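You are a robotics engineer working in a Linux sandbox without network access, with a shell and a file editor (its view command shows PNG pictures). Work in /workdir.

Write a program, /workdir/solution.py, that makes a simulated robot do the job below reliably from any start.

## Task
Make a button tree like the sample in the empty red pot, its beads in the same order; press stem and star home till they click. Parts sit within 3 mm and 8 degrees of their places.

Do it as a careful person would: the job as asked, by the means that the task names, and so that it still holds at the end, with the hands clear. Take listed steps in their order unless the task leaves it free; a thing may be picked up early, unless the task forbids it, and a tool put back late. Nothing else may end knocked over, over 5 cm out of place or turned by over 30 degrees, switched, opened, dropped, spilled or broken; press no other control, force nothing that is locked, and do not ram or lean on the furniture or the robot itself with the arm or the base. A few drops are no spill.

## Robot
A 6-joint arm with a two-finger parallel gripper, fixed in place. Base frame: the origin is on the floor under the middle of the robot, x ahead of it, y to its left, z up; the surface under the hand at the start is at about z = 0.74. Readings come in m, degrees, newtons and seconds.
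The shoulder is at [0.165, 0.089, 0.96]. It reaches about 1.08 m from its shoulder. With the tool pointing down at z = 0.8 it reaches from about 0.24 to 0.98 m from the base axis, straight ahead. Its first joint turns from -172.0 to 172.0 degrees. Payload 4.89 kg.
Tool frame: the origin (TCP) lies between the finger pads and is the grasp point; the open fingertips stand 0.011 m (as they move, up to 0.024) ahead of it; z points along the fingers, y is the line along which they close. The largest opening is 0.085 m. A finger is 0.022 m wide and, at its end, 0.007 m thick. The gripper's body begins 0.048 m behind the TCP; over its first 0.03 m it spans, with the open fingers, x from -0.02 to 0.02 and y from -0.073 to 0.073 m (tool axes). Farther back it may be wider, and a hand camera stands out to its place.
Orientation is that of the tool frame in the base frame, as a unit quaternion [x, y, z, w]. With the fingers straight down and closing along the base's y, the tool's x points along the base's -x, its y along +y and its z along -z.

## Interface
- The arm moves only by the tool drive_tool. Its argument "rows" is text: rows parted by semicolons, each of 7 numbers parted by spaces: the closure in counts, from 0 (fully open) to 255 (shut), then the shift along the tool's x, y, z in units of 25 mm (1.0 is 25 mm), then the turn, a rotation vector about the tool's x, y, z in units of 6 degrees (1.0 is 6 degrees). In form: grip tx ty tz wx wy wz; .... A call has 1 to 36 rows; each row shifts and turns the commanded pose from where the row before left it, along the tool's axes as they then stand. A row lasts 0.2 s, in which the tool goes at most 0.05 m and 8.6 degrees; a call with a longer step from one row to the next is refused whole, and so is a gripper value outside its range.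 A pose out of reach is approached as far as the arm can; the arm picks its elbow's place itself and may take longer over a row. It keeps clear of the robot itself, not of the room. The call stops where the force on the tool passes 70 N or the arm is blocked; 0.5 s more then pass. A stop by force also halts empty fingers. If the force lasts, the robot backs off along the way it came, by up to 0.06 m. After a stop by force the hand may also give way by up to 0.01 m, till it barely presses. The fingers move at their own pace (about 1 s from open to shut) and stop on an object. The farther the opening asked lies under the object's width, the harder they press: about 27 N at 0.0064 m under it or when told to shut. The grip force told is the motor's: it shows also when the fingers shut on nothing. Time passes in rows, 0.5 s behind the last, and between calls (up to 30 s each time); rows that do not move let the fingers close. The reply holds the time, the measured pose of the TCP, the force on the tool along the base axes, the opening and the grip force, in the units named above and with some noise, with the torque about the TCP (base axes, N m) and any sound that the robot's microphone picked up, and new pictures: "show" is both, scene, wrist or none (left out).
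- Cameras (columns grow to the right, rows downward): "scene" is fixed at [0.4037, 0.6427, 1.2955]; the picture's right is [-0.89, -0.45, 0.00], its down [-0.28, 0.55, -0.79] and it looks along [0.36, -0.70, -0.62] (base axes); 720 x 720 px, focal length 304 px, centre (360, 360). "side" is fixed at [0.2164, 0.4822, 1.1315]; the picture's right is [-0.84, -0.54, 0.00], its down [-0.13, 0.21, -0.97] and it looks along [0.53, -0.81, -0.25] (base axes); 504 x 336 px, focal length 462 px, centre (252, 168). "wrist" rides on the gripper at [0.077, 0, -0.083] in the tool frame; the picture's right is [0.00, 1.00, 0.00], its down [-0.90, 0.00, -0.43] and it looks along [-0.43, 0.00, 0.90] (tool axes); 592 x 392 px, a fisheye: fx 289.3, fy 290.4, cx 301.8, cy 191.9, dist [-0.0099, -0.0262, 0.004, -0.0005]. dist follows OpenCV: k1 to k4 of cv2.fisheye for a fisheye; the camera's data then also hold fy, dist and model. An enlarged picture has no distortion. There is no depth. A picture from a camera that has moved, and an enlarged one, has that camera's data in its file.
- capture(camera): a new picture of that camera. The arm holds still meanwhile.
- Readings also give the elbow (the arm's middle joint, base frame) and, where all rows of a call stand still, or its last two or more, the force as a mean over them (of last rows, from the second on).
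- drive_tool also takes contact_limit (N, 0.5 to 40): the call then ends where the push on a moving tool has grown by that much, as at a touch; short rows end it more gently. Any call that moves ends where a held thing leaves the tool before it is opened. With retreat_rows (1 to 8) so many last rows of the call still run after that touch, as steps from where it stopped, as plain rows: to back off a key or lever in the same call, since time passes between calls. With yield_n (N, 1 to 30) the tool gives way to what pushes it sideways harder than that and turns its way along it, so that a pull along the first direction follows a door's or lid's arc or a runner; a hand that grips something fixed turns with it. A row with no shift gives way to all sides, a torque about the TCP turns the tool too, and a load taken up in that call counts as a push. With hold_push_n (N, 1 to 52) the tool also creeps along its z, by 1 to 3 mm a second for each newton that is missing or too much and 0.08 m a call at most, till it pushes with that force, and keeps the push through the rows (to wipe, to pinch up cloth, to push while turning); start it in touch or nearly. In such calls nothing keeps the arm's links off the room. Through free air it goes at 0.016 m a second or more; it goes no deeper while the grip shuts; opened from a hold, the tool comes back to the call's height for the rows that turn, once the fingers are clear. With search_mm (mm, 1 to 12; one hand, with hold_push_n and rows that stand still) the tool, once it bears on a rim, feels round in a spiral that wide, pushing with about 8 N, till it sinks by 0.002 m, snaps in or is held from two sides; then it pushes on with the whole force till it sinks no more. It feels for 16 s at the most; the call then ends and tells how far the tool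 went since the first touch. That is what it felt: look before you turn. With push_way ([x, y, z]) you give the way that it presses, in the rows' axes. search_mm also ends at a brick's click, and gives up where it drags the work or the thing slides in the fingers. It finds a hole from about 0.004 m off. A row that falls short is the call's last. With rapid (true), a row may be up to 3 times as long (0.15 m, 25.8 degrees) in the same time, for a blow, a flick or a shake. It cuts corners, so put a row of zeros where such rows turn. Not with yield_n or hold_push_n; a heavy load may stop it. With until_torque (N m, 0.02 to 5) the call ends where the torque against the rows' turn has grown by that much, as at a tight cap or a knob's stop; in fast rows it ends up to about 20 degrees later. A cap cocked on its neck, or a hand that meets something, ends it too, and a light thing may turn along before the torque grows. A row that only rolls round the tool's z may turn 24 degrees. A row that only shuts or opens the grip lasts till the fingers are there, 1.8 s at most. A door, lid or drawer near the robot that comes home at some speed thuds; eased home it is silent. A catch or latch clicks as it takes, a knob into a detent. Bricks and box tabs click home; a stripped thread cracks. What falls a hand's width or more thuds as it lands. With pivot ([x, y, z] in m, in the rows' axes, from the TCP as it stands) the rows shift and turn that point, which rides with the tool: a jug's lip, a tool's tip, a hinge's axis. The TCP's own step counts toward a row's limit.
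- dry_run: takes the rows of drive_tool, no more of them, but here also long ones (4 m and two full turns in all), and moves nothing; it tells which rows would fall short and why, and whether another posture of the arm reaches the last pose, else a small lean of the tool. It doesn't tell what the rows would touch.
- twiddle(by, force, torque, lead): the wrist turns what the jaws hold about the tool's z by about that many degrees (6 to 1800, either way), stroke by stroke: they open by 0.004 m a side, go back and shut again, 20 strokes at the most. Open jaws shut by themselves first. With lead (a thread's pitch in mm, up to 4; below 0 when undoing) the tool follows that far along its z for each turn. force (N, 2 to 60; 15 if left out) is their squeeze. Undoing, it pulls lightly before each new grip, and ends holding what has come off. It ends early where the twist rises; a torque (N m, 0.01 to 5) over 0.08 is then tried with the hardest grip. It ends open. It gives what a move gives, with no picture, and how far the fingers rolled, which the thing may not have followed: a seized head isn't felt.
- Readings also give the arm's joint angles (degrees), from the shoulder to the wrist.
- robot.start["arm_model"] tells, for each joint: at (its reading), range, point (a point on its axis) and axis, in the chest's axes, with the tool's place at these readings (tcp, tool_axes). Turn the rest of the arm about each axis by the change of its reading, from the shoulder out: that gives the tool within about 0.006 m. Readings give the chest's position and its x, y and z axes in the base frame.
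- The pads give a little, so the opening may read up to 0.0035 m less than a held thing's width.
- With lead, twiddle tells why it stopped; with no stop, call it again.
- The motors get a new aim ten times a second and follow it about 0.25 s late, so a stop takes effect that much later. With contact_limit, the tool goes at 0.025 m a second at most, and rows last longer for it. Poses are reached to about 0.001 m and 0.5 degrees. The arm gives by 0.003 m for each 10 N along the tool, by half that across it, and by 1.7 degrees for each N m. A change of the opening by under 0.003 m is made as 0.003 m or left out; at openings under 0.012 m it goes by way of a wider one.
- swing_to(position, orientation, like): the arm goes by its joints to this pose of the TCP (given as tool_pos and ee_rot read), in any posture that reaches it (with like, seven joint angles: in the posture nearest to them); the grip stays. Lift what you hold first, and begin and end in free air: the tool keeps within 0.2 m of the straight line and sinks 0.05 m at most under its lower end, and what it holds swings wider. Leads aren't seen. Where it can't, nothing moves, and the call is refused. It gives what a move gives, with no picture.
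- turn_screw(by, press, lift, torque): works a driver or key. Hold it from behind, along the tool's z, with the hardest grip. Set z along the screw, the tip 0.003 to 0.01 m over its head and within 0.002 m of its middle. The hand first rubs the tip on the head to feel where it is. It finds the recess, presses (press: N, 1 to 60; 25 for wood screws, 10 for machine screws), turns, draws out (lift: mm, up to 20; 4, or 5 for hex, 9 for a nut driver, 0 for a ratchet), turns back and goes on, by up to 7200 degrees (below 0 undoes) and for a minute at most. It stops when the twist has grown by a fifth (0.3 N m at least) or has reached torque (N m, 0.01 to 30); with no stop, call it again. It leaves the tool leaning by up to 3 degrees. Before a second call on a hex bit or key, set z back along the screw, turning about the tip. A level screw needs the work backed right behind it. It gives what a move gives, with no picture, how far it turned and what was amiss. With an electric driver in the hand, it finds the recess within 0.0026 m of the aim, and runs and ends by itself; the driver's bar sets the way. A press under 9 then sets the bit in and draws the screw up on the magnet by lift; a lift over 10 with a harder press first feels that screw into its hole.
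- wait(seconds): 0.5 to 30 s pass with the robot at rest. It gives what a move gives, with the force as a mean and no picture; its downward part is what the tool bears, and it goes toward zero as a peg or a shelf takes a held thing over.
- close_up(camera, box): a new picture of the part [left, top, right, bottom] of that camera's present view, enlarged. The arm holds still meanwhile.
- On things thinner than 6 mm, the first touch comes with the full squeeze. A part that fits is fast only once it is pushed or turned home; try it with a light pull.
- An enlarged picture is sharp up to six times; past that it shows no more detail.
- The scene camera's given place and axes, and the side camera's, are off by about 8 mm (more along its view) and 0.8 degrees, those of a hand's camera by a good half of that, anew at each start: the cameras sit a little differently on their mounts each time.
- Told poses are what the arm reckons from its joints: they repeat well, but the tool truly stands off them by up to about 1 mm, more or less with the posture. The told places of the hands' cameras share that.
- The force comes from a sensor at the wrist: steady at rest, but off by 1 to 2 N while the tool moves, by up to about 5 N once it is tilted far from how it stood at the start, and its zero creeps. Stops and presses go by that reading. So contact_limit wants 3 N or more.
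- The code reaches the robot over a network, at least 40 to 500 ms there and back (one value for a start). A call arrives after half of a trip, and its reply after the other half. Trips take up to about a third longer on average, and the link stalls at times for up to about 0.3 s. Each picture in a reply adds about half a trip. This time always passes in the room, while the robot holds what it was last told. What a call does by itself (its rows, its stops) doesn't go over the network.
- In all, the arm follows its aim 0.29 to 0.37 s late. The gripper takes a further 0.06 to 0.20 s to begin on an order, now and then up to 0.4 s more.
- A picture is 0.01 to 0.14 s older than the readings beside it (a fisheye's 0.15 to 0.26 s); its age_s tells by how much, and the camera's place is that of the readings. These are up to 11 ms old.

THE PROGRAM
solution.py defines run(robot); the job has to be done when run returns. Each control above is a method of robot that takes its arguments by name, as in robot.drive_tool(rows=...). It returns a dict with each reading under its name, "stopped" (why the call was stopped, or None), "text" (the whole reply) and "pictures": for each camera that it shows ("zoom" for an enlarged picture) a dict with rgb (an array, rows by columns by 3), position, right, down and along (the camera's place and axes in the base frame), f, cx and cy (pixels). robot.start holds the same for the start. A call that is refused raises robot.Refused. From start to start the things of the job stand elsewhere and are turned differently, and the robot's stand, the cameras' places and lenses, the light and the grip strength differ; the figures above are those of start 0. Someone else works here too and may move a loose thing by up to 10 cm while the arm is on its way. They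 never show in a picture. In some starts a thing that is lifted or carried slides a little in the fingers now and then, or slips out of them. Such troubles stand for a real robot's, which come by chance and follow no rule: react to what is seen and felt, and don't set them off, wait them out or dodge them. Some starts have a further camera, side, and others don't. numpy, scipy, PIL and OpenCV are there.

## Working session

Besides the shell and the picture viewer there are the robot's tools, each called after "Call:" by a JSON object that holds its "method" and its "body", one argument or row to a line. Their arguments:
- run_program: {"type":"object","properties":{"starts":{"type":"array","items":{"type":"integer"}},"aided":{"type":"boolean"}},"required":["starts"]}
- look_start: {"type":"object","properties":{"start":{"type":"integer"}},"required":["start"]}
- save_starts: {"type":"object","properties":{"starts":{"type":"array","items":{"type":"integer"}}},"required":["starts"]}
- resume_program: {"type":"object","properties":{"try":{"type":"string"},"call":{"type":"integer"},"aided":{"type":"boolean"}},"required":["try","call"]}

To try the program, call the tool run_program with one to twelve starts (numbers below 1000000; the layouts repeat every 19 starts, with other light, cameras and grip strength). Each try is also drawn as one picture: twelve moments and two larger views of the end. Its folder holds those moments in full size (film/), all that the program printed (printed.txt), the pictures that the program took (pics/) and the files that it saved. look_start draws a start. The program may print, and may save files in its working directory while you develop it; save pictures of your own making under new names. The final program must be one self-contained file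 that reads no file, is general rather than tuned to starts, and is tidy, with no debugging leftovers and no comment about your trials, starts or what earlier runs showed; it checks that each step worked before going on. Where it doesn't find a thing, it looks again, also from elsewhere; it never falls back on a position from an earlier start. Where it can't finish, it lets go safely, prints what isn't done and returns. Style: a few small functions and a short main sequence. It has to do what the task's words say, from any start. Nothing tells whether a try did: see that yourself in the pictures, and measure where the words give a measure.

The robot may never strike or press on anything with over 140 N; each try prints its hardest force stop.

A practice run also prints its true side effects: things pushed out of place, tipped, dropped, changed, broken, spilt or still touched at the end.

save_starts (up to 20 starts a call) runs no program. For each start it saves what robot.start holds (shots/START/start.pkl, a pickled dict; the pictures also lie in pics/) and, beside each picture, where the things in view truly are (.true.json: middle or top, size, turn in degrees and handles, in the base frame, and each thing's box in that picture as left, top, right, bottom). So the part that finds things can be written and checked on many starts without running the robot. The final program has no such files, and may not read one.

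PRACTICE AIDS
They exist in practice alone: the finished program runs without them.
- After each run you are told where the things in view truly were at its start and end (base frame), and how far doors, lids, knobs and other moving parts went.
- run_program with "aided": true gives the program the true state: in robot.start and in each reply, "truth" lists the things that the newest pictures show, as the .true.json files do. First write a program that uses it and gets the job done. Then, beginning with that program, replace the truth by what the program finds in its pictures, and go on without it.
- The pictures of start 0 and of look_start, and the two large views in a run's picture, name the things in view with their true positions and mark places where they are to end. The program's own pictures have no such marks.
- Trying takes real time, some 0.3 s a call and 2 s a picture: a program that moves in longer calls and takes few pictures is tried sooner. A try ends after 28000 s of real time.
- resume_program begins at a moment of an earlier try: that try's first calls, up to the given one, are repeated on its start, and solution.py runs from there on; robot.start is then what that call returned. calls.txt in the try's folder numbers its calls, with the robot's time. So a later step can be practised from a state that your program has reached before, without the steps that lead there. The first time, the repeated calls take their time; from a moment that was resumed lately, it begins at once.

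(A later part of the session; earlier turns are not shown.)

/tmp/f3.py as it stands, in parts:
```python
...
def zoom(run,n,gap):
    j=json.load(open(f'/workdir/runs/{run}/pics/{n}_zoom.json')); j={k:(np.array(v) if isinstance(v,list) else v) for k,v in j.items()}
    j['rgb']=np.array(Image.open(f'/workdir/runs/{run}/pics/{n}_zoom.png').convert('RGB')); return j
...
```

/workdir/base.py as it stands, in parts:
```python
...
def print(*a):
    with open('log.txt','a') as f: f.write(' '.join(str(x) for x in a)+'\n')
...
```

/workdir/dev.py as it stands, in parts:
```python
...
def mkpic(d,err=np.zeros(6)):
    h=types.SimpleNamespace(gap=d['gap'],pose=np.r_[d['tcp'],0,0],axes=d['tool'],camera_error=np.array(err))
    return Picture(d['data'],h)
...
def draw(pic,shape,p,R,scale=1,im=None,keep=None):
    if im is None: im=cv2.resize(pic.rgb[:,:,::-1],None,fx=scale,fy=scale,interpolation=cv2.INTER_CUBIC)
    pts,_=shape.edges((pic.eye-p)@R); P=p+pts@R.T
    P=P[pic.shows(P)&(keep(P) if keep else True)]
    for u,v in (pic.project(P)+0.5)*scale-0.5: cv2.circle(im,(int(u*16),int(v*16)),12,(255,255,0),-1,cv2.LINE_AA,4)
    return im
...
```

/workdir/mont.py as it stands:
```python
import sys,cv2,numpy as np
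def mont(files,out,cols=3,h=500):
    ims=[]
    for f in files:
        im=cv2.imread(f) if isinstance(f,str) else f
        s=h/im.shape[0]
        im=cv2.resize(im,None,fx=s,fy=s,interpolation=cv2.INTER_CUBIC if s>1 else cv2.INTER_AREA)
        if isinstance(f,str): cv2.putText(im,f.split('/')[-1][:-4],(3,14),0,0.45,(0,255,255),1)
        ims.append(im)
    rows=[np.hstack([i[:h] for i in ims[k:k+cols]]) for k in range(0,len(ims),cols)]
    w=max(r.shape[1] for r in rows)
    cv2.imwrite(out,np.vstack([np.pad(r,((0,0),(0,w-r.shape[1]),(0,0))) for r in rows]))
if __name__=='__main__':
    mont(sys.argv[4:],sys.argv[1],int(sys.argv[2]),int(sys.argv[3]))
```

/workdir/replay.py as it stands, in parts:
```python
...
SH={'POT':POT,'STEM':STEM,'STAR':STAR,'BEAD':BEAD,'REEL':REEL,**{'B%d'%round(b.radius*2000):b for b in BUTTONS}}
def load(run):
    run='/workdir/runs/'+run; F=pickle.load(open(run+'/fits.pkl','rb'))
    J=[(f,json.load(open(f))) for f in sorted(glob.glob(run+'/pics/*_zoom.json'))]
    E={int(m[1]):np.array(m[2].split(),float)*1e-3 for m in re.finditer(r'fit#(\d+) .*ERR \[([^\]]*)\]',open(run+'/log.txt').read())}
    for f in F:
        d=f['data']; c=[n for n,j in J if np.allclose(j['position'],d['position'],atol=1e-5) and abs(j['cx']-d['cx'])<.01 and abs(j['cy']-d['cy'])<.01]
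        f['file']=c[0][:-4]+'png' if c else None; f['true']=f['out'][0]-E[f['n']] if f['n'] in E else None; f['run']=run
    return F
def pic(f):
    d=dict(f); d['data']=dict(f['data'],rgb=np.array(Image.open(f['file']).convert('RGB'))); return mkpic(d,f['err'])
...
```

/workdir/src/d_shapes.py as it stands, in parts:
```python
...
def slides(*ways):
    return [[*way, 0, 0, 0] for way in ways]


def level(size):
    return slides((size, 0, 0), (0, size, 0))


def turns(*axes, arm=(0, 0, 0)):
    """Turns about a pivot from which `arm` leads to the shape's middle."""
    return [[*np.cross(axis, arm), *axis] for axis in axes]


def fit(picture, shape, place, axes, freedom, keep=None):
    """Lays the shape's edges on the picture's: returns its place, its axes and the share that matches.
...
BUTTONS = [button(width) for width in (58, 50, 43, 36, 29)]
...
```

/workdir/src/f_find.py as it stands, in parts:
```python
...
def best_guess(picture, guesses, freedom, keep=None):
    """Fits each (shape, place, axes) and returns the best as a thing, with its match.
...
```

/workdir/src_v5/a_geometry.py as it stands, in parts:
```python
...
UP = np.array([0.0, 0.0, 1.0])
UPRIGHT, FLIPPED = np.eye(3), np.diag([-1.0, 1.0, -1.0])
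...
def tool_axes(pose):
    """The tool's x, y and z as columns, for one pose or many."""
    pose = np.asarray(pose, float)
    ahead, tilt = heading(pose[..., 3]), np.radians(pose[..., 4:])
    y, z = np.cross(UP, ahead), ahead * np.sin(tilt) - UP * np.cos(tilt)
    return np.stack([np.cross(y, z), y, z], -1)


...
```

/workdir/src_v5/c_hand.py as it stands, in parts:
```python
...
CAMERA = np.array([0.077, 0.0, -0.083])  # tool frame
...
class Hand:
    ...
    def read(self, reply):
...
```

```bash
cd /workdir && cat src/e_room.py; ls runs | tail -5; ls runs/*037* | head -30
```

```text
# ---------------------------------------------------------------- the room and ways through it

CELL = 0.0025
CORNER = np.array([0.1, -0.9, TABLE])
GROUND = CORNER + CELL * np.insert(np.dstack(np.indices((480, 600))), 2, 0, axis=2)
SHOULDER = np.array([0.06, 0.0, 0.96])  # on the first joint's axis
UPPER_ARM, FOREARM = 0.425, 0.392
TALLEST = 0.26  # the height given to an obstacle whose top no picture shows
SPREAD = 0.55  # how far from their middle the kit's parts are looked for
BLOCKED = 1e4  # the cost of a pose that touches something or is out of reach


@dataclass(eq=False)
class Thing:
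    name: str
    shape: Shape
    place: np.ndarray
    axes: np.ndarray
    colour: np.ndarray = None

    @property
    def upright(self):
        return self.axes[2, 2] > 0.9

    def along(self, length):
        """The point on its axis that lies so far over its middle."""
        return self.place + length * self.axes[:, 2]

    def spine(self):
        reach = max(self.shape.half - self.shape.radius, 0)
        return self.along(np.linspace(-reach, reach, int(2 * reach / 0.02) + 2)[:, None])


def is_green(tint):
    return (tint[..., 1] > 0.43) & (tint[..., 1] > 1.3 * tint[..., 2])


def is_red(tint):
    return (tint[..., 1] < 0.295) & (tint[..., 0] > 0.39) & (tint[..., 1] < 1.2 * tint[..., 2])


def is_pale(tint):
    return norm(tint - 1 / 3) < 0.09


def is_wood(tint):
    return (tint[..., 0] > 0.38) & (tint[..., 0] < 0.55) & (tint[..., 2] < 0.29) & (tint[..., 1] > 0.28)


def is_gold(tint):
    return (tint[..., 2] < 0.17) & (tint[..., 1] > 0.28) & (tint[..., 0] > 0.45)


def arm_heading(wrist):
    return yaw_of(wrist - SHOULDER) - np.degrees(np.arcsin(np.minimum(0.134 / apart(wrist, SHOULDER), 1)))


def arm_posture(tcp, axes):
    """Ball centres along wrist and forearm, and by how many degrees the joints keep off their ends."""
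    x, y, z = np.moveaxis(axes, -1, 0)
    wrist = tcp - 0.242 * z
    out, left = heading(arm_heading(wrist)), heading(arm_heading(wrist) + 90)
    link = unit(np.cross(z, left))
    end = wrist - 0.1 * link - 0.127 * left
    ahead, rise = ((end - SHOULDER) * out).sum(-1), end[..., 2] - SHOULDER[2]
    cosine = (ahead ** 2 + rise ** 2 - UPPER_ARM ** 2 - FOREARM ** 2) / (2 * UPPER_ARM * FOREARM)
    bend = np.arccos(np.clip(cosine, -1, 1))
    lean = np.arctan2(ahead, rise) - np.arctan2(FOREARM * np.sin(bend), UPPER_ARM + FOREARM * np.cos(bend))
    elbow = SHOULDER + UPPER_ARM * (out * np.sin(lean)[..., None] + UP * np.cos(lean)[..., None])
    pitch = np.degrees(lean + bend + np.arctan2(link[..., 2], (link * out).sum(-1)))
    roll = np.degrees(np.arctan2((link * y).sum(-1), -(link * x).sum(-1)))
    off_body = np.minimum(np.maximum(22 - arm_heading(wrist), np.degrees(lean) + 10), 120 + arm_heading(wrist))
    off_axis = (apart(wrist, SHOULDER) - 0.16) / 0.003
    spare = np.min([np.degrees(bend) - 14, 150 - np.degrees(bend), 215 - pitch, pitch - 20, 168 - abs(roll),
                    60 - np.degrees(np.arcsin(abs((z * left).sum(-1)))), off_body, off_axis], 0)
    forearm = [end + share * (elbow - end) for share in (-0.02, 0.1, 0.22, 0.35, 0.5, 0.7, 1)]
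    balls = [wrist, wrist - 0.06 * link, wrist - 0.115 * link, end + 0.075 * left, *forearm]
    return np.stack(balls, -2), spare


ARM_RADII = [0.062, 0.048, 0.048, 0.048] + [0.072] * 7


def hand_balls(gap):
    """Balls (x, y, z, radius) in the tool frame that cover the fingers, the gripper and the camera."""
    tip, pad = finger_reach(gap), gap / 2
    finger = [(0.006, pad + 0.004, tip - 0.005, 0.006), (-0.006, pad + 0.004, tip - 0.005, 0.006),
              (0, pad + 0.005, tip - 0.02, 0.012), (0, pad + 0.013, tip - 0.043, 0.017),
              (0, 0.04 + 0.4 * pad, -0.058, 0.02)]
    body = [(0, 0, z, 0.043) for z in (-0.09, -0.12, -0.15, -0.19)]
    fittings = [(0.083, 0, -0.096, 0.023), (0.055, 0, -0.115, 0.015), (-0.043, 0, -0.11, 0.028)]
    return np.array(finger + [(x, -y, z, r) for x, y, z, r in finger] + body + fittings)


class Room:
    """The table's free top, the walls round it and what stands on it."""

    def __init__(self, first):
        ahead = GROUND[120:280, 280:440]
        self.table_colour = np.median(pixels(first.rgb, first.project(ahead))[first.shows(ahead)], 0)
        self.things, self.mishaps, self.yaw = [], [], 0.0
        self.clutter = None  # what covered the table, apart from the kit, when the work began
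        self.carve([first])
        covered = GROUND[self.taken]
        buttons = covered[self.share(is_green, covered + 0.009 * UP) > 0.5]
        self.middle = np.percentile(buttons if len(buttons) else covered, [10, 90], 0).mean(0)  # of the kit

    def tint(self, rgb):
        """A colour's shares of red, green and blue, with the light's own cast taken out."""
        relative = (rgb + 4.0) / (self.table_colour + 4)
        return relative / relative.sum(-1, keepdims=True)

    def bare_table(self, picture):
        rgb = cv2.GaussianBlur(picture.rgb.astype(np.float32), (0, 0), 0.8)
        off = self.tint(rgb) - 1 / 3
        alike = (norm(off) < 0.035) & (off[..., 1] > -0.009)
        light = rgb[..., 1] / np.median(rgb[..., 1][alike])
        alike &= (light > 0.25) & (light < 1.2 * ndimage.grey_opening(light, 15)) & (light < 1.5) & (rgb.max(-1) < 225)
        weight, green = (ndimage.gaussian_filter(v, 15) for v in (alike * 1.0, alike * off[..., 1]))
        bare = ndimage.binary_opening(alike & (off[..., 1] > green / (weight + 1e-6) - 0.0045))
        patches = ndimage.label(bare)[0]
        return (bare & (np.bincount(patches.ravel())[patches] > 300)).astype(np.float32)

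    def carve(self, pictures):
        """Space is free wherever some picture shows bare table through it."""
        self.views = [(picture, self.bare_table(picture)) for picture in pictures]
        labels = ndimage.label(self.is_free(GROUND + 0.006 * UP))[0]
        top = labels == np.argmax(np.bincount(labels[labels > 0]))
        rows, columns = top[top.sum(1) > 40], top.T[top.sum(0) > 40]
        near, right = (np.percentile(lines.argmax(1), 20) for lines in (columns, rows))
        far, left = (lines.shape[1] - np.percentile(lines[:, ::-1].argmax(1), 20) for lines in (columns, rows))
        low, high = CORNER[:2] + CELL * np.array([[near, right], [far, left]])
        within = ((GROUND[..., :2] > low + 0.005) & (GROUND[..., :2] < high - 0.008)).all(-1)
        self.low, self.high = low - 0.007, high + 0.004  # the blurred border does not count as bare
        self.taken = ndimage.binary_opening(within & (labels == 0), iterations=2)
        self.lids, self.field = [], None
        for thing in list(self.things):
            self.note(thing)

    def forget(self, *things):
        self.things = [other for other in self.things if other not in things]

    def note(self, thing):
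        """Takes a measured thing in place of its rough outline; of the star's holder, the foot stays."""
        self.forget(thing)
        self.things.append(thing)
        self.lids += [(spot, thing.shape.radius + 0.02, 0) for spot in thing.spine()
                      if thing.shape not in (STEM, STAR) or not thing.upright]
        if thing.shape is STAR and thing.upright:
            self.lids.append((thing.place, 0.1, thing.place[2] - STAR.half - TABLE))
        self.field = None

    def share(self, test, points):
        """In what share of the views the colour at each point passes the test."""
        shown = np.array([picture.shows(points) for picture, _ in self.views])
        passed = [test(self.tint(pixels(picture.rgb, picture.project(points)))) for picture, _ in self.views]
        return (shown & passed).sum(0) / (shown.sum(0) + 0.5)

    def is_free(self, points):
        return np.max([pixels(bare, picture.project(points)) for picture, bare in self.views], 0) > 0.5

    def unexplained(self, margin):
        """What covers the table farther than `margin` from all known things."""
        beside = [apart(GROUND, thing.place) - thing.shape.radius for thing in self.things]
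        return self.taken & (np.min(beside, 0) > margin)

    def distance_field(self):
        """Distances to whatever covers the table and is not a known thing, in cells of 5 x 5 x 10 mm."""
        ground, column = GROUND[::2, ::2], self.taken[::2, ::2].copy()
        lid = np.full(column.shape, TALLEST)
        for place, radius, height in self.lids:
            lid[(apart(ground, place) < radius) & (lid > height)] = height
        solid = np.zeros(column.shape + (40,), bool)
        for layer in range(40):
            column &= 0.01 * layer < lid
            solid[..., layer] = column
            column[column] = ~self.is_free(ground[column] + 0.01 * (layer + 0.5) * UP)
        return ndimage.distance_transform_edt(~solid, sampling=(2 * CELL, 2 * CELL, 0.01))

    def clearance(self, points, ignore):
        """Distance from each point to the nearest wall or thing."""
        if self.field is None:
            self.field = self.distance_field()
        cells = (points - CORNER) / [2 * CELL, 2 * CELL, 0.01]
        room = ndimage.map_coordinates(self.field, np.moveaxis(cells, -1, 0), order=1, mode="nearest")
        x, y, z = np.moveaxis(points, -1, 0)
        room = np.min([room, self.high[0] - x, self.high[1] - y, y - self.low[1]], 0)
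        for thing in self.things:
            if thing not in ignore:
                top = thing.place[2] + thing.shape.depth(-thing.axes)
                for cx, cy, _ in [thing.place] if thing.upright else thing.spine():
                    beside = np.maximum(np.hypot(x - cx, y - cy) - thing.shape.radius, 0)
                    room = np.minimum(room, np.hypot(beside, np.maximum(z - top, 0)))
        return room

    def risk(self, poses, gap, load=None, ignore=(), margin=0.025):
        """A cost for each pose that grows near anything in the room, a joint's end or an earlier mishap."""
        balls = hand_balls(gap)
        if load:
            balls = np.vstack([balls, np.insert(load.spine(), 3, min(load.shape.radius, 0.02), axis=1)])
        tcp, axes = poses[..., :3], tool_axes(poses)
        arm, spare = arm_posture(tcp, axes)
        centres = np.concatenate([tcp[..., None, :] + balls[:, :3] @ np.swapaxes(axes, -1, -2), arm], -2)
        radii = np.r_[balls[:, 3], ARM_RADII]
        over_table = centres[..., 2] - TABLE + margin * (np.arange(len(radii)) < 10)
        room = np.minimum(self.clearance(centres, [load, *ignore]), over_table) - radii
        soft = 4 * (np.maximum(1 - room / margin, 0) ** 3).sum(-1) + 4 * np.maximum(1 - spare / 10, 0) ** 2
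        for pose in self.mishaps:
            soft = soft + 30 * ((norm(tcp - pose[:3]) < 0.03) & (axes[..., 2] @ tool_axes(pose)[:, 2] > 0.98))
        return soft + BLOCKED * ((room.min(-1) < 0) | (spare < 0))

    def way(self, start, goal, gap, load):
        """The corners of a clear path: up, across (by a detour if need be) and down."""
        start, goal = (wound(pose, arm_heading(pose[:3])) for pose in (start, goal))
        random, options = np.random.default_rng(0), []
        floor, tight = min(start[2], goal[2]), self.risk(start, gap, load) >= BLOCKED
        for trial in range(400):
            height = floor + (0.03 * trial if trial < 14 else random.uniform(0, 0.35))
            first, last = (shifted(pose, UP * max(height - pose[2], 0)) for pose in (start, goal))
            corners = [first, last, goal]
            if trial >= 14:
                corners.insert(1, (first + last) / 2 + random.normal(0, [0.12, 0.12, 0.04, 25, 15]))
                first[2], last[2] = (random.uniform(pose[2], max(height, pose[2])) for pose in (start, goal))
            poses = np.vstack([between(a, b, 0.012, 3) for a, b in zip([start, *corners], corners)])
            risks = self.risk(poses, gap, load, margin=0.04)
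            leaving = np.argmin(risks[:5] >= BLOCKED) if tight else 0
            options.append((risks.sum() + 0.5 * len(poses), risks[leaving:].max() >= BLOCKED, corners))
            _, blocked, corners = min(options, key=lambda option: option[0])
            if not blocked and trial in (13, 100, 399):
                return corners
        raise Failed("there is no clear way for the arm")


037_start319
037_start320
037_start321
037_start322
037_start323
runs/037_start312:
calls.txt
film
film.png
pics
printed.txt
solution.py

runs/037_start313:
calls.txt
film
film.png
pics
printed.txt
solution.py

runs/037_start314:
calls.txt
film
film.png
pics
printed.txt
solution.py

runs/037_start315:
calls.txt
film
film.png
pics
printed.txt
```

```bash
cd /workdir && cat runs/037_start320/printed.txt; echo ------; cat runs/037_start315/printed.txt; echo; head -c 1500 runs/037_start320/calls.txt; echo; wc -l runs/037_start320/calls.txt; cat /tmp/f3.py; ls runs/037_start315/pics | tail -40
```

```text
Once more: the fingers missed the button.
The tree is done.
------
Once more: the button slipped out.
The tree is not done, as the button cannot be found. 2 of its 13 pieces are on.

1 5.8 s drive_tool
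2 6.0 s capture
3 9.0 s drive_tool
4 9.3 s capture
5 13.3 s drive_tool
6 13.6 s capture
7 17.0 s drive_tool
8 17.3 s capture
9 21.0 s drive_tool
10 21.2 s capture
11 25.1 s drive_tool
12 25.4 s capture
13 29.2 s drive_tool
14 29.5 s capture
15 35.3 s drive_tool
16 35.6 s close_up
17 41.0 s drive_tool
18 41.2 s close_up
19 45.3 s drive_tool
20 45.5 s close_up
21 49.1 s drive_tool
22 49.3 s close_up
23 54.5 s drive_tool
24 54.7 s close_up
25 59.4 s drive_tool
26 59.7 s close_up
27 66.4 s drive_tool
28 66.7 s close_up
29 71.6 s drive_tool
30 71.9 s close_up
31 76.4 s drive_tool
32 76.7 s close_up
33 84.8 s drive_tool
34 85.1 s close_up
35 89.3 s drive_tool
36 89.6 s close_up
37 92.8 s drive_tool
38 93.1 s close_up
39 97.3 s drive_tool
40 97.6 s close_up
41 103.8 s drive_tool
42 104.1 s close_up
43 108.6 s drive_tool
44 108.8 s close_up
45 113.5 s drive_tool
46 113.8 s close_up
47 117.9 s drive_tool
48 118.2 s close_up
49 123.3 s drive_tool
50 123.5 s close_up
51 129.2 s drive_tool
52 129.4 s close_up
53 133.9 s drive_tool
54 134.2 s close_up
55 138.9 s drive_tool
56 139.2 s close_up
57 144.0 s drive_tool
58 144.3 s close_up
59 150.5 s drive_tool
60 150.8 s close_up
61 157.7 s drive_tool
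62 158.0 s close_up
63 164.7 s drive_tool
64 165.0 s close_up
65 168.2 s drive_tool
66 172.2 s drive_tool
67 172.5 s close_up
68 174.5 s drive_tool
69 178.3 s drive_tool
70 180.2 s drive_tool
71 182.9 s drive_tool
72 186.9 s drive_tool
73 187.2 s close_up
74 190.3 s drive_tool

344 runs/037_start320/calls.txt
import sys; sys.path.insert(0,'/workdir')
from replay import *
def zoom(run,n,gap):
    j=json.load(open(f'/workdir/runs/{run}/pics/{n}_zoom.json')); j={k:(np.array(v) if isinstance(v,list) else v) for k,v in j.items()}
    j['rgb']=np.array(Image.open(f'/workdir/runs/{run}/pics/{n}_zoom.png').convert('RGB')); return j
j=zoom('036_start302',150,0.0576)
tool=tool_axes(np.array([0,0,0,0,25.])); tcp=j['position']-tool@CAMERA; print(tcp)
p=mkpic(dict(gap=0.0576,tcp=tcp,tool=tool,data=j))
x,y,z=tool.T
f0=[f for f in load('034_start207') if f['n']==100][0]; place=tcp+(f0['out'][0]-f0['tcp'])
fr=slides(x*0.004,y*0.004,z*0.006)+turns(y*0.04,x*0.01)
ims=[]
for ax in (UPRIGHT,FLIPPED):
    o=fit(p,BUTTONS[0],place,ax,fr); print(o[0]-place,o[2]); ims.append(draw(p,BUTTONS[0],*o[:2]))
cv2.imwrite('/tmp/h.png',np.hstack(ims))
176_zoom.json
176_zoom.png
179_wrist.json
179_wrist.png
181_wrist.json
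181_wrist.png
183_wrist.json
183_wrist.png
185_wrist.json
185_wrist.png
187_wrist.json
187_wrist.png
190_wrist.json
190_wrist.png
192_zoom.json
192_zoom.png
194_zoom.json
194_zoom.png
197_zoom.json
197_zoom.png
199_zoom.json
199_zoom.png
201_wrist.json
201_wrist.png
203_wrist.json
203_wrist.png
206_wrist.json
206_wrist.png
208_wrist.json
208_wrist.png
210_wrist.json
210_wrist.png
212_wrist.json
212_wrist.png
214_zoom.json
214_zoom.png
217_zoom.json
217_zoom.png
219_zoom.json
219_zoom.png
```

```bash
cd /workdir && cat hooks.py; cat lg.sh; cat mk.sh; cat replay.py; cat inject.py | head -80; cat mki.py
```

```text
# ======== development hooks
import pickle, time, traceback, os
np.set_printoptions(precision=4,suppress=True,linewidth=170)
_S=dict(t=0,truth={},n=0,hand=None)
def LOG(*a):
    with open('log.txt','a') as f: f.write('%6.1f '%_S['t']+' '.join(str(x) for x in a)+'\n')
def _name(sh):
    for k,v in globals().items():
        if v is sh: return k
    return 'B%d'%round(sh.radius*2000) if sh in BUTTONS else '?'
_TN={'POT':'pot','STEM':'tree stem','STAR':'tree star','BEAD':'barrel bead','REEL':'trunk reel'}
_read=Hand.read
def read(self,r):
    _read(self,r); _S['t']=r['time_s']; _S['hand']=self; self.force=np.array(r['wrist_force'])
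    for l in r['text'].split('\n'):
        if 'leant' in l or 'out of reach' in l: LOG('  NOTE',l); print('NOTE',_S['t'],l[:120])
    if r['stopped'] or r.get('heard'): LOG('  stop:',r['stopped'],'heard',r.get('heard'),'F',self.force,'pose',self.pose,'gap',self.gap)
Hand.read=read
class _Spy:
    def __init__(s,r): s.r=r; s.start=r.start; s.Refused=r.Refused
    def __getattr__(s,k):
        def f(**kw):
            out=getattr(s.r,k)(**kw); _S['calls']=_S.get('calls',0)+1
            if out.get('truth'): _S['truth']=out['truth']
            return out
        return f
_fit=fit
def fit(picture,shape,place,axes,freedom,keep=None):
    p,R,m=_fit(picture,shape,place,axes,freedom,keep); _S['n']+=1; nm=_name(shape); tr=''
    c=[t for t in _S['truth'] if _TN.get(nm,'tree button') in t['name']]
    if c:
        t=min(c,key=lambda t:norm(p-t['centre'])); tr='ERR %s tilt %s'%(((p-t['centre'])*1e3).round(1),t['tilt'])
    LOG('  fit#%d %s m=%.2f at %s moved %s ax %s'%(_S['n'],nm,m,p,((p-place)*1e3).round(1),np.degrees(R[:2,2]).round(1)),tr)
    im=picture.rgb[:,:,::-1].copy(); pts,_=shape.edges((picture.eye-p)@R); P=p+pts@R.T
    P=P[picture.shows(P)&(keep(pts) if keep else True)]
    for u,v in picture.project(P): cv2.circle(im,(int(u*16),int(v*16)),10,(255,255,0),-1,cv2.LINE_AA,4)
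    cv2.putText(im,'#%d %s %.2f'%(_S['n'],nm,m),(5,25),0,0.8,(0,0,255),2)
    cv2.imwrite('fit%03d.jpg'%_S['n'],im,[1,80])
    _S.setdefault('fits',[]).append(dict(n=_S['n'],shape=nm,place=place,axes=axes,freedom=freedom,out=(p,R,m),tcp=picture.tcp,tool=picture.tool,gap=picture.gap,err=_S['hand'].camera_error,call=_S['calls'],data={k:v for k,v in picture.data.items() if k!='rgb'}))
    return p,R,m
def _wrap(name):
    f=globals()[name]
    def g(*a,**k):
        LOG(name,*[(x.name,x.place) if isinstance(x,Thing) else x for x in a if not isinstance(x,(Hand,Room,Picture,tuple,list,Shape,set)) and not callable(x) and np.size(x)<8],'call',_S.get('calls'))
        try: out=f(*a,**k)
        except (Failed,GiveUp) as e: LOG('!!!',name,'Failed:',e); raise
        if name in('read_tree',): LOG('   ->',None if out is None else np.round(out,2).tolist())
        if name=='identify' and out: LOG('   ->',out.name,out.colour.round(2),out.axes[:,2].round(2))
        if name=='sits_on' and not out: LOG('   -> NOT ON')
        if name=='lower': LOG('   -> foot off',((foot_of_load(a[0])-a[1])*1e3).round(1),'F',a[0].force)
        if name=='calibrate': LOG('   ->',a[0].camera_error*1e3,a[2].place)
        if name=='survey': LOG('   ->',a[1].low,a[1].high,a[1].middle); _S['room']=a[1]
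        return out
    globals()[name]=g
for _n in 'go survey calibrate identify read_tree pick add start_on find_again find_fallen_stem look_at_top find_stem_in_pot look_round check_tree lower press_home press_from_top set_down lay_aside makeshift_grasp sits_on straighten put_on withdraw'.split():
    if _n in globals(): _wrap(_n)
_run=run
def run(robot):
    t=time.process_time()
    try: _run(_Spy(robot))
    except Exception as e: LOG(traceback.format_exc()); print("CRASH",repr(e))
    finally:
        import resource; LOG('END rss',resource.getrusage(0).ru_maxrss//1024,'cpu',round(time.process_time()-t),'calls',_S.get('calls')); pickle.dump(_S.get('fits'),open('fits.pkl','wb'))
#!/bin/bash
# lg.sh run [from] [to]
awk -v a=${2:-0} -v b=${3:-99999} '$1+0>=a && $1+0<=b && /^ *[0-9]+\.[0-9] /' runs/$1/log.txt | sed 's/stopped in row/row/; s/the force on the tool changed by as much as was asked/contact/; s/; the commanded pose[^h]*\(the row.s line, as far along as the tool got\|the measured one\)//; s/; the commanded pose now lies on the row.s line, as far along as the tool got//; s/; the commanded pose is now the measured one//; s/array//g; s/  */ /g' | grep -v " hover \| start_on call\| thread (\| pick (" | cut -c1-170
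#!/bin/bash
cd /workdir; cat src/[a-z]_*.py "$@" > solution.py; python3 -c "import ast;ast.parse(open('solution.py').read())"; wc -l solution.py
from dev import *
import re,os,sys,time
from PIL import Image
SH={'POT':POT,'STEM':STEM,'STAR':STAR,'BEAD':BEAD,'REEL':REEL,**{'B%d'%round(b.radius*2000):b for b in BUTTONS}}
def load(run):
    run='/workdir/runs/'+run; F=pickle.load(open(run+'/fits.pkl','rb'))
    J=[(f,json.load(open(f))) for f in sorted(glob.glob(run+'/pics/*_zoom.json'))]
    E={int(m[1]):np.array(m[2].split(),float)*1e-3 for m in re.finditer(r'fit#(\d+) .*ERR \[([^\]]*)\]',open(run+'/log.txt').read())}
    for f in F:
        d=f['data']; c=[n for n,j in J if np.allclose(j['position'],d['position'],atol=1e-5) and abs(j['cx']-d['cx'])<.01 and abs(j['cy']-d['cy'])<.01]
        f['file']=c[0][:-4]+'png' if c else None; f['true']=f['out'][0]-E[f['n']] if f['n'] in E else None; f['run']=run
    return F
def pic(f):
    d=dict(f); d['data']=dict(f['data'],rgb=np.array(Image.open(f['file']).convert('RGB'))); return mkpic(d,f['err'])
def wrist_pics(run,err=np.zeros(6)):
    run='/workdir/runs/'+run; out=[]; fs=sorted(glob.glob(run+'/pics/*_wrist.json'))
    def cam(j): return np.array([j[k] for k in('right','down','along')]).T
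    Rc=np.array([[0,1,0],[-.9026,0,-.4305],[-.4305,0,.9026]]).T
    for f in fs:
        j=json.load(open(f)); j={k:(np.array(v) if isinstance(v,list) else v) for k,v in j.items()}; j['rgb']=np.array(Image.open(f[:-4]+'png').convert('RGB'))
        tool=Rotation.from_matrix(cam(j)@Rc.T).as_matrix()
        out.append(mkpic(dict(gap=0.085 if len(out)<8 else 0.025,tcp=j['position']-tool@CAMERA,tool=tool,data=j),err))
    return out

# ======== development: deliberate drops
_POS=@POS@
_MODES=@MODES@
_I=dict(mode='',done=[],arm=None,rng=None)
_drive=Hand.drive
def drive(self,steps,**o):
    if _I['arm'] is None or not self.load: return _drive(self,steps,**o)
    if _I['arm']>=len(steps): _I['arm']-=len(steps); return _drive(self,steps,**o)
    k=_I['arm']; _I['arm']=None; op=int(round(255*(1-min(self.gap+0.012,OPEN)/OPEN)))
    LOG('  INJECT drop at row',k,'of',len(steps),self.load.name)
    rows='; '.join(f"{self.closure if i<k else op} "+' '.join(f'{v:.4f}' for v in s) for i,s in enumerate(steps[:k+4]))
    self.read(self.robot.drive_tool(rows=rows)); self.closure=op; _drive(self,[[0]*6]); self.stopped='injected'; self.picked_gap=self.gap+0.0045
Hand.drive=drive
_put_on=put_on
def put_on(hand,room,tree,thing):
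    if thing not in _I['done'] and thing.name in _I['mode']:
        _I['done'].append(thing); _I['arm']=int(_I['rng'].integers(*((40,60) if 'late' in _I['mode'] else (4,36))))
    try: return _put_on(hand,room,tree,thing)
    finally: _I['arm']=None
_add=add
def add(hand,room,tree,thing):
    if 'flip' in _I['mode'] and thing.name=='button': thing.axes=rotation([0,np.pi,0])
    try: return _add(hand,room,tree,thing)
    finally:
        if 'only' in _I['mode'] and thing.name=='stem': raise Failed('test over')
_run2=run
def run(robot):
    p=np.array(robot.start['tool_pos']); s=min(_POS,key=lambda s:norm(p-_POS[s])); _I['mode']=_MODES.get(s,''); _I['rng']=np.random.default_rng(int(p[0]*1e4)+@SEED@)
    LOG('MODE',s,_I['mode']); _run2(robot)
import sys,pickle,subprocess
modes={int(a.split('=')[0]):a.split('=')[1] for a in sys.argv[2:]}
pos={s:list(map(float,pickle.load(open(f'/workdir/shots/{s}/start.pkl','rb'))['tool_pos'])) for s in modes}
open('/tmp/inj.py','w').write(open('/workdir/inject.py').read().replace('@POS@',repr(pos)).replace('@MODES@',repr(modes)).replace('@SEED@',sys.argv[1]))
subprocess.run(['/workdir/mk.sh','hooks.py','/tmp/inj.py'])
```

```bash
cd /workdir && awk '{printf "%s:%s ", $1, substr($4,1,2)} END{print ""}' runs/037_start320/calls.txt; python3 - <<'E'
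import json,glob
for f in sorted(glob.glob('/workdir/runs/037_start320/pics/*zoom.json')):
    j=json.load(open(f)); print(f[-13:-10], [round(v,3) for v in j['position']], [round(v,2) for v in j['along']], end=' | ')
E
```

```text
1:dr 2:ca 3:dr 4:ca 5:dr 6:ca 7:dr 8:ca 9:dr 10:ca 11:dr 12:ca 13:dr 14:ca 15:dr 16:cl 17:dr 18:cl 19:dr 20:cl 21:dr 22:cl 23:dr 24:cl 25:dr 26:cl 27:dr 28:cl 29:dr 30:cl 31:dr 32:cl 33:dr 34:cl 35:dr 36:cl 37:dr 38:cl 39:dr 40:cl 41:dr 42:cl 43:dr 44:cl 45:dr 46:cl 47:dr 48:cl 49:dr 50:cl 51:dr 52:cl 53:dr 54:cl 55:dr 56:cl 57:dr 58:cl 59:dr 60:cl 61:dr 62:cl 63:dr 64:cl 65:dr 66:dr 67:cl 68:dr 69:dr 70:dr 71:dr 72:dr 73:cl 74:dr 75:cl 76:dr 77:dr 78:dr 79:dr 80:dr 81:dr 82:dr 83:dr 84:cl 85:dr 86:dr 87:cl 88:dr 89:dr 90:dr 91:dr 92:dr 93:cl 94:dr 95:cl 96:dr 97:dr 98:dr 99:dr 100:dr 101:dr 102:dr 103:cl 104:dr 105:dr 106:cl 107:dr 108:dr 109:dr 110:dr 111:dr 112:dr 113:cl 114:dr 115:cl 116:dr 117:cl 118:dr 119:ca 120:dr 121:ca 122:dr 123:ca 124:dr 125:ca 126:dr 127:ca 128:dr 129:ca 130:dr 131:cl 132:dr 133:dr 134:cl 135:dr 136:dr 137:dr 138:dr 139:dr 140:cl 141:dr 142:cl 143:dr 144:dr 145:dr 146:dr 147:dr 148:dr 149:dr 150:cl 151:dr 152:dr 153:cl 154:dr 155:dr 156:dr 157:dr 158:dr 159:cl 160:dr 161:cl 162:dr 163:dr 164:dr 165:dr 166:dr 167:dr 168:dr 169:cl 170:dr 171:dr 172:cl 173:dr 174:dr 175:dr 176:dr 177:dr 178:cl 179:dr 180:cl 181:dr 182:dr 183:dr 184:dr 185:dr 186:dr 187:dr 188:cl 189:dr 190:dr 191:cl 192:dr 193:dr 194:dr 195:dr 196:dr 197:cl 198:dr 199:cl 200:dr 201:dr 202:dr 203:dr 204:dr 205:dr 206:dr 207:cl 208:dr 209:dr 210:cl 211:dr 212:dr 213:dr 214:dr 215:dr 216:cl 217:dr 218:cl 219:dr 220:dr 221:dr 222:dr 223:dr 224:dr 225:dr 226:cl 227:dr 228:dr 229:cl 230:dr 231:dr 232:dr 233:dr 234:dr 235:cl 236:dr 237:cl 238:dr 239:dr 240:dr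 241:dr 242:dr 243:dr 244:dr 245:cl 246:dr 247:dr 248:cl 249:dr 250:dr 251:dr 252:dr 253:dr 254:cl 255:dr 256:cl 257:dr 258:dr 259:dr 260:dr 261:dr 262:dr 263:dr 264:cl 265:dr 266:dr 267:cl 268:dr 269:dr 270:dr 271:dr 272:dr 273:cl 274:dr 275:cl 276:dr 277:dr 278:dr 279:dr 280:dr 281:dr 282:dr 283:cl 284:dr 285:dr 286:cl 287:dr 288:dr 289:dr 290:dr 291:dr 292:cl 293:dr 294:cl 295:dr 296:dr 297:dr 298:dr 299:dr 300:dr 301:dr 302:cl 303:dr 304:dr 305:cl 306:dr 307:dr 308:dr 309:dr 310:dr 311:cl 312:dr 313:cl 314:dr 315:dr 316:dr 317:dr 318:dr 319:dr 320:dr 321:cl 322:dr 323:dr 324:cl 325:dr 326:dr 327:dr 328:dr 329:dr 330:cl 331:dr 332:cl 333:dr 334:dr 335:dr 336:dr 337:dr 338:dr 339:dr 340:dr 341:cl 342:dr 343:cl 344:dr 
021 [0.716, -0.334, 1.126] [0.65, -0.0, -0.76] | 024 [0.489, -0.377, 1.127] [0.56, 0.32, -0.76] | 026 [0.53, -0.275, 1.063] [0.43, -0.0, -0.9] | 029 [0.501, -0.276, 0.904] [0.77, 0.0, -0.63] | 032 [0.687, -0.328, 1.027] [0.03, -0.09, -1.0] | 034 [0.729, -0.204, 0.962] [-0.42, -0.49, -0.76] | 038 [0.669, -0.275, 0.933] [0.01, -0.01, -1.0] | 041 [0.635, -0.369, 0.936] [0.2, 0.54, -0.82] | 043 [0.695, -0.321, 1.058] [-0.05, 0.08, -1.0] | 047 [0.456, -0.46, 1.072] [0.61, -0.22, -0.76] | 049 [0.478, -0.456, 1.123] [0.49, -0.42, -0.76] | 052 [0.57, -0.458, 1.122] [0.56, -0.33, -0.76] | 054 [0.455, -0.46, 1.071] [0.61, -0.23, -0.76] | 057 [0.583, -0.17, 1.05] [0.51, -0.0, -0.86] | 059 [0.484, -0.287, 1.05] [0.51, -0.0, -0.86] | 062 [0.576, -0.374, 1.05] [0.5, 0.01, -0.86] | 064 [0.498, -0.381, 1.05] [0.51, -0.0, -0.86] | 067 [0.69, -0.387, 1.051] [0.51, -0.0, -0.86] | 069 [0.399, -0.243, 1.049] [0.51, 0.0, -0.86] | 072 [0.379, -0.31, 1.049] [0.51, -0.01, -0.86] | 074 [0.406, -0.426, 1.051] [0.5, 0.0, -0.87] | 077 [0.333, -0.351, 1.049] [0.51, -0.0, -0.86] | 079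 [0.714, -0.452, 1.04] [0.5, -0.29, -0.81] | 082 [0.285, -0.455, 1.049] [0.51, -0.0, -0.86] | 084 [0.661, -0.238, 0.957] [0.93, -0.34, -0.17] | 088 [0.599, -0.459, 1.053] [0.39, -0.33, -0.86] | 095 [0.54, -0.275, 1.082] [0.58, -0.0, -0.82] | 098 [0.591, -0.274, 1.062] [0.51, -0.01, -0.86] | 109 [0.548, -0.275, 1.101] [0.77, 0.0, -0.63] | 112 [0.442, -0.424, 0.898] [0.43, -0.0, -0.9] | 119 [0.608, -0.273, 1.099] [0.58, -0.01, -0.82] | 121 [0.6, -0.276, 1.09] [0.43, 0.0, -0.9] | 131 [0.535, -0.275, 0.954] [0.82, -0.0, -0.57] | 135 [0.638, -0.219, 0.883] [0.33, 0.28, -0.9] | 143 [0.579, -0.357, 0.975] [0.59, 0.5, -0.64] | 145 [0.677, -0.403, 0.975] [0.01, 0.77, -0.64] | 147 [0.593, -0.276, 1.129] [0.58, -0.0, -0.82] | 163 [0.65, -0.156, 1.05] [0.51, -0.01, -0.86] | 167 [0.677, -0.154, 0.876] [0.51, 0.0, -0.86] | 173 [0.615, -0.274, 1.084] [0.58, -0.0, -0.82] | 175 [0.591, -0.274, 1.069] [0.51, -0.0, -0.86] | 185 [0.549, -0.274, 0.974] [0.77, -0.01, -0.64] | 188 [0.51, -0.271, 0.881] [0.5, -0.09, -0.86] | 195 [0.609, -0.274, 1.09] [0.58, 0.0, -0.81] | 197 [0.591, -0.272, 1.075] [0.5, -0.0, -0.87] | 206 [0.524, -0.274, 0.965] [0.87, -0.0, -0.49] | 209 [0.727, -0.383, 0.885] [0.43, 0.0, -0.9] | 216 [0.614, -0.273, 1.083] [0.58, 0.0, -0.82] | 218 [0.6, -0.272, 1.077] [0.43, -0.0, -0.9] | 227 [0.549, -0.275, 0.999] [0.77, 0.0, -0.64] | 230 [0.629, -0.323, 0.888] [0.33, -0.28, -0.9] | 236 [0.611, -0.272, 1.089] [0.58, -0.0, -0.81] | 239 [0.6, -0.273, 1.08] [0.43, -0.0, -0.9] | 247 [0.536, -0.274, 1.004] [0.82, -0.0, -0.57] | 251 [0.822, -0.432, 0.871] [0.1, -0.57, -0.82] | 257 [0.615, -0.273, 1.085] [0.58, 0.0, -0.82] | 259 [0.585, -0.276, 1.066] [0.58, -0.0, -0.81] | 268 [0.549, -0.274, 1.025] [0.77, -0.0, -0.64] | 271 [0.433, -0.243, 0.888] [0.43, -0.0, -0.9] | 277 [0.61, -0.277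, 1.089] [0.58, 0.0, -0.81] | 280 [0.6, -0.275, 1.08] [0.44, -0.0, -0.9] | 288 [0.549, -0.275, 1.041] [0.77, -0.0, -0.64] | 291 [0.323, -0.456, 0.885] [0.43, 0.0, -0.9] | 298 [0.614, -0.275, 1.083] [0.58, -0.0, -0.82] | 300 [0.6, -0.273, 1.079] [0.43, -0.0, -0.9] | 309 [0.549, -0.274, 1.05] [0.77, -0.0, -0.64] | 312 [0.418, -0.309, 0.888] [0.43, -0.0, -0.9] | 318 [0.612, -0.275, 1.09] [0.58, 0.01, -0.81] | 320 [0.599, -0.273, 1.08] [0.43, -0.0, -0.9] | 329 [0.549, -0.274, 1.065] [0.77, -0.0, -0.64] | 332 [0.534, -0.381, 0.886] [0.43, 0.0, -0.9] | 338 [0.612, -0.274, 1.084] [0.58, -0.0, -0.81] | 340 [0.6, -0.274, 1.08] [0.42, -0.0, -0.91] | 349 [0.549, -0.274, 1.074] [0.77, 0.0, -0.64] | 352 [0.37, -0.351, 0.887] [0.43, -0.0, -0.9] | 359 [0.61, -0.275, 1.09] [0.58, -0.0, -0.81] | 361 [0.6, -0.273, 1.081] [0.42, -0.01, -0.91] | 369 [0.548, -0.274, 1.09] [0.77, 0.0, -0.63] | 372 [0.602, -0.434, 0.924] [0.05, -0.51, -0.86] | 379 [0.599, -0.274, 1.111] [0.58, -0.0, -0.81] | 381 [0.59, -0.274, 1.093] [0.51, -0.0, -0.86] | 390 [0.548, -0.274, 1.131] [0.77, 0.0, -0.64] | 392 [0.396, -0.274, 0.956] [0.99, -0.0, -0.16] | 
```

```bash
cd /workdir && ls runs/037_start320/pics | grep png | sed -n '38,60p' | tr '\n' ' '; python3 mont.py /tmp/m.png 4 330 runs/037_start320/pics/{057,135,143,145,147,163,167,175}_zoom.png
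```

```text
098_zoom.png 109_zoom.png 112_zoom.png 119_zoom.png 121_zoom.png 131_zoom.png 135_zoom.png 143_zoom.png 145_zoom.png 147_zoom.png 150_wrist.png 152_wrist.png 154_wrist.png 156_wrist.png 159_wrist.png 161_wrist.png 163_zoom.png 167_zoom.png 173_zoom.png 175_zoom.png 185_zoom.png 188_zoom.png 195_zoom.png 
```

View /tmp/m.png

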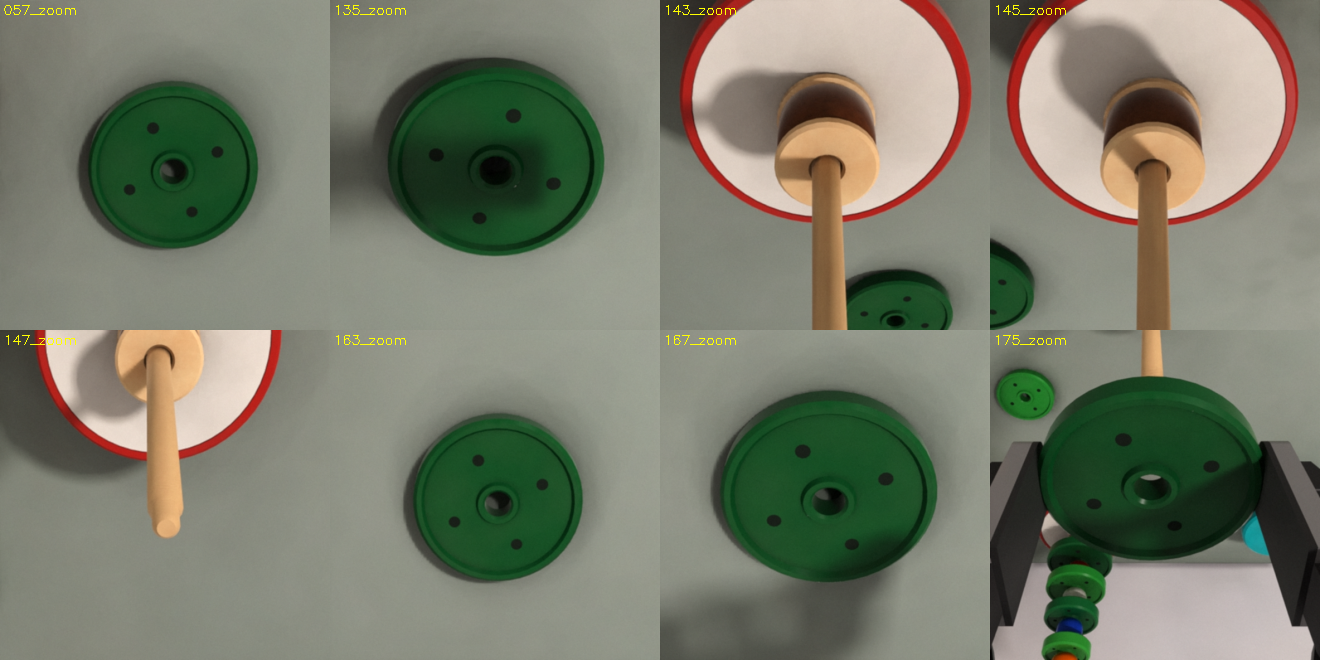

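```bash
cd /workdir && cat dev.py | head -40; ls runs/037_start315/pics | grep zoom.png | tail -22 | tr '\n' ' '; cat > /tmp/f4.py <<'E'
import sys; sys.path.insert(0,'/workdir')
from replay import *
def zoom(run,n):
    j=json.load(open(f'/workdir/runs/{run}/pics/{n}_zoom.json')); j={k:(np.array(v) if isinstance(v,list) else v) for k,v in j.items()}
    j['rgb']=np.array(Image.open(f'/workdir/runs/{run}/pics/{n}_zoom.png').convert('RGB')); return j
ims=[]
for n in sys.argv[1:]:
    j=zoom('037_start315',n)
    tool=tool_axes(np.array([0,0,0,0,5.])); tcp=j['position']-tool@CAMERA
    p=mkpic(dict(gap=0.085,tcp=tcp,tool=tool,data=j))
    place=np.array([0.633,0.141,0.7445])
    for fr in (level(0.005)+turns(UP*0.15), level(0.005)+slides(UP*0.004)+turns(*UPRIGHT*0.12), level(0.005)+slides(UP*0.006)+turns(*UPRIGHT*0.2)):
      for sh in BUTTONS[:2]:
        o=fit(p,sh,place,UPRIGHT,fr); print(n,sh.radius,((o[0]-place)*1e3).round(1),np.degrees(o[1][:2,2]).round(1),round(o[2],2)); ims.append(cv2.resize(draw(p,sh,*o[:2]),(330,330)))
cv2.imwrite('/tmp/h.png',np.vstack([np.hstack(ims[i:i+6]) for i in range(0,len(ims),6)]))
E
python3 /tmp/f4.py 169
```

```text
import pickle,glob,types,json
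src=''.join(open(f).read() for f in sorted(glob.glob('/workdir/src/[a-z]_*.py')))
exec(src)
from mont import mont
np.set_printoptions(precision=4,suppress=True,linewidth=170)
I3=np.eye(3)
def mkpic(d,err=np.zeros(6)):
    h=types.SimpleNamespace(gap=d['gap'],pose=np.r_[d['tcp'],0,0],axes=d['tool'],camera_error=np.array(err))
    return Picture(d['data'],h)
def from_reply(r,err=np.zeros(6)):
    return mkpic(dict(gap=r['finger_gap'],tcp=np.array(r['tool_pos']),tool=Rotation.from_quat(r['ee_rot']).as_matrix(),data=list(r['pictures'].values())[0]),err)
def draw(pic,shape,p,R,scale=1,im=None,keep=None):
    if im is None: im=cv2.resize(pic.rgb[:,:,::-1],None,fx=scale,fy=scale,interpolation=cv2.INTER_CUBIC)
    pts,_=shape.edges((pic.eye-p)@R); P=p+pts@R.T
    P=P[pic.shows(P)&(keep(P) if keep else True)]
    for u,v in (pic.project(P)+0.5)*scale-0.5: cv2.circle(im,(int(u*16),int(v*16)),12,(255,255,0),-1,cv2.LINE_AA,4)
    return im
def rect(pic,o,ex,ey,nx,ny,res=1e-4,grid=5):
    a,b=np.meshgrid(np.arange(-nx,nx+res/2,res),np.arange(ny,-ny-res/2,-res))
    im=pixels(pic.rgb,pic.project(o+a[...,None]*ex+b[...,None]*ey))[:,:,::-1].copy()
    for k in range(-100,101):
        u=int(round((k*1e-3+nx)/res)); v=int(round((ny-k*1e-3)/res)); L=12 if k%5==0 else 5
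        cv2.line(im,(u,0),(u,L),(255,255,0)); cv2.line(im,(0,v),(L,v),(255,255,0))
        if k%grid==0:
            cv2.putText(im,str(k),(u-6,24),0,0.35,(255,255,0)); cv2.putText(im,str(k),(14,v+4),0,0.35,(255,255,0))
            for j in range(-100,101,grid): cv2.circle(im,(u,int(round((ny-j*1e-3)/res))),1,(255,255,0),-1)
    return im
101_zoom.png 112_zoom.png 115_zoom.png 122_zoom.png 124_zoom.png 134_zoom.png 138_zoom.png 145_zoom.png 149_zoom.png 151_zoom.png 154_zoom.png 169_zoom.png 172_zoom.png 174_zoom.png 176_zoom.png 192_zoom.png 194_zoom.png 197_zoom.png 199_zoom.png 214_zoom.png 217_zoom.png 219_zoom.png 169 0.029 [7.9 2.  0. ] [0. 0.] 0.46
169 0.025 [7.7 1.3 0. ] [0. 0.] 0.27
169 0.029 [3.7 1.5 9.7] [  3.4 -10.2] 0.79
169 0.025 [5.2 1.  9.2] [-19.7  -1.3] 0.41
169 0.029 [ 3.4  1.4 10.6] [  3.7 -10.1] 0.8
169 0.025 [-3.2 -1.4 29.5] [-16.4   1.8] 0.49
```

```bash
cd /workdir && cp -r src src_v6 && grep -l "find_again" runs/*/log.txt | wc -l && cat > /tmp/f5.py <<'E'
# lean fit against flat fit on all identify pictures taken while searching for a lost part
import sys; sys.path.insert(0,'/workdir')
from replay import *
from multiprocessing import Pool
LEAN=slides(UP*0.004)+turns(*UPRIGHT[:2]*0.15)
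def job(run):
    out=[]
    try: F=load(run)
    except Exception as e: return out
    groups={}
    for f in F:
        fr=np.array(f['freedom'],float)
        if fr.shape==(3,6) and np.allclose(fr,level(0.005)+turns(UP*0.15)) and f['file']: groups.setdefault(f['file'],[]).append(f)
    for file,G in groups.items():
        if len(G)<7: continue
        p=pic(G[0]); guesses=[(SH[g['shape']],g['place'],g['axes']) for g in G]
        flat=level(0.005)+turns(UP*0.15)
        t=time.process_time()
        a,ma=best_guess(p,guesses,flat); b,mb=best_guess(p,guesses,flat+LEAN)
        nm={v:k for k,v in SH.items()}
        out.append((file[14:],G[-1]['shape'],nm[a.shape],round(ma,2),int(np.degrees(np.arccos(a.axes[2,2].clip(-1,1)))),nm[b.shape],round(mb,2),int(np.degrees(np.arccos(b.axes[2,2].clip(-1,1)))),((b.place-a.place)*1e3).round(0).tolist(),round(time.process_time()-t)))
    return out
runs=[r.split('/')[-2] for r in sorted(glob.glob('/workdir/runs/0[23]*/log.txt')) if 'find_again' in open(r).read()]
print(len(runs))
with Pool(os.cpu_count()) as P: R=sum(P.map(job,runs,1),[])
pickle.dump(R,open('/tmp/lean.pkl','wb'))
print(len(R))
for r in R:
    if r[6]>r[3]+0.07: print(*r)
E
nproc; OMP_NUM_THREADS=1 timeout 560 python3 /tmp/f5.py
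```

```text
65
2
54
```

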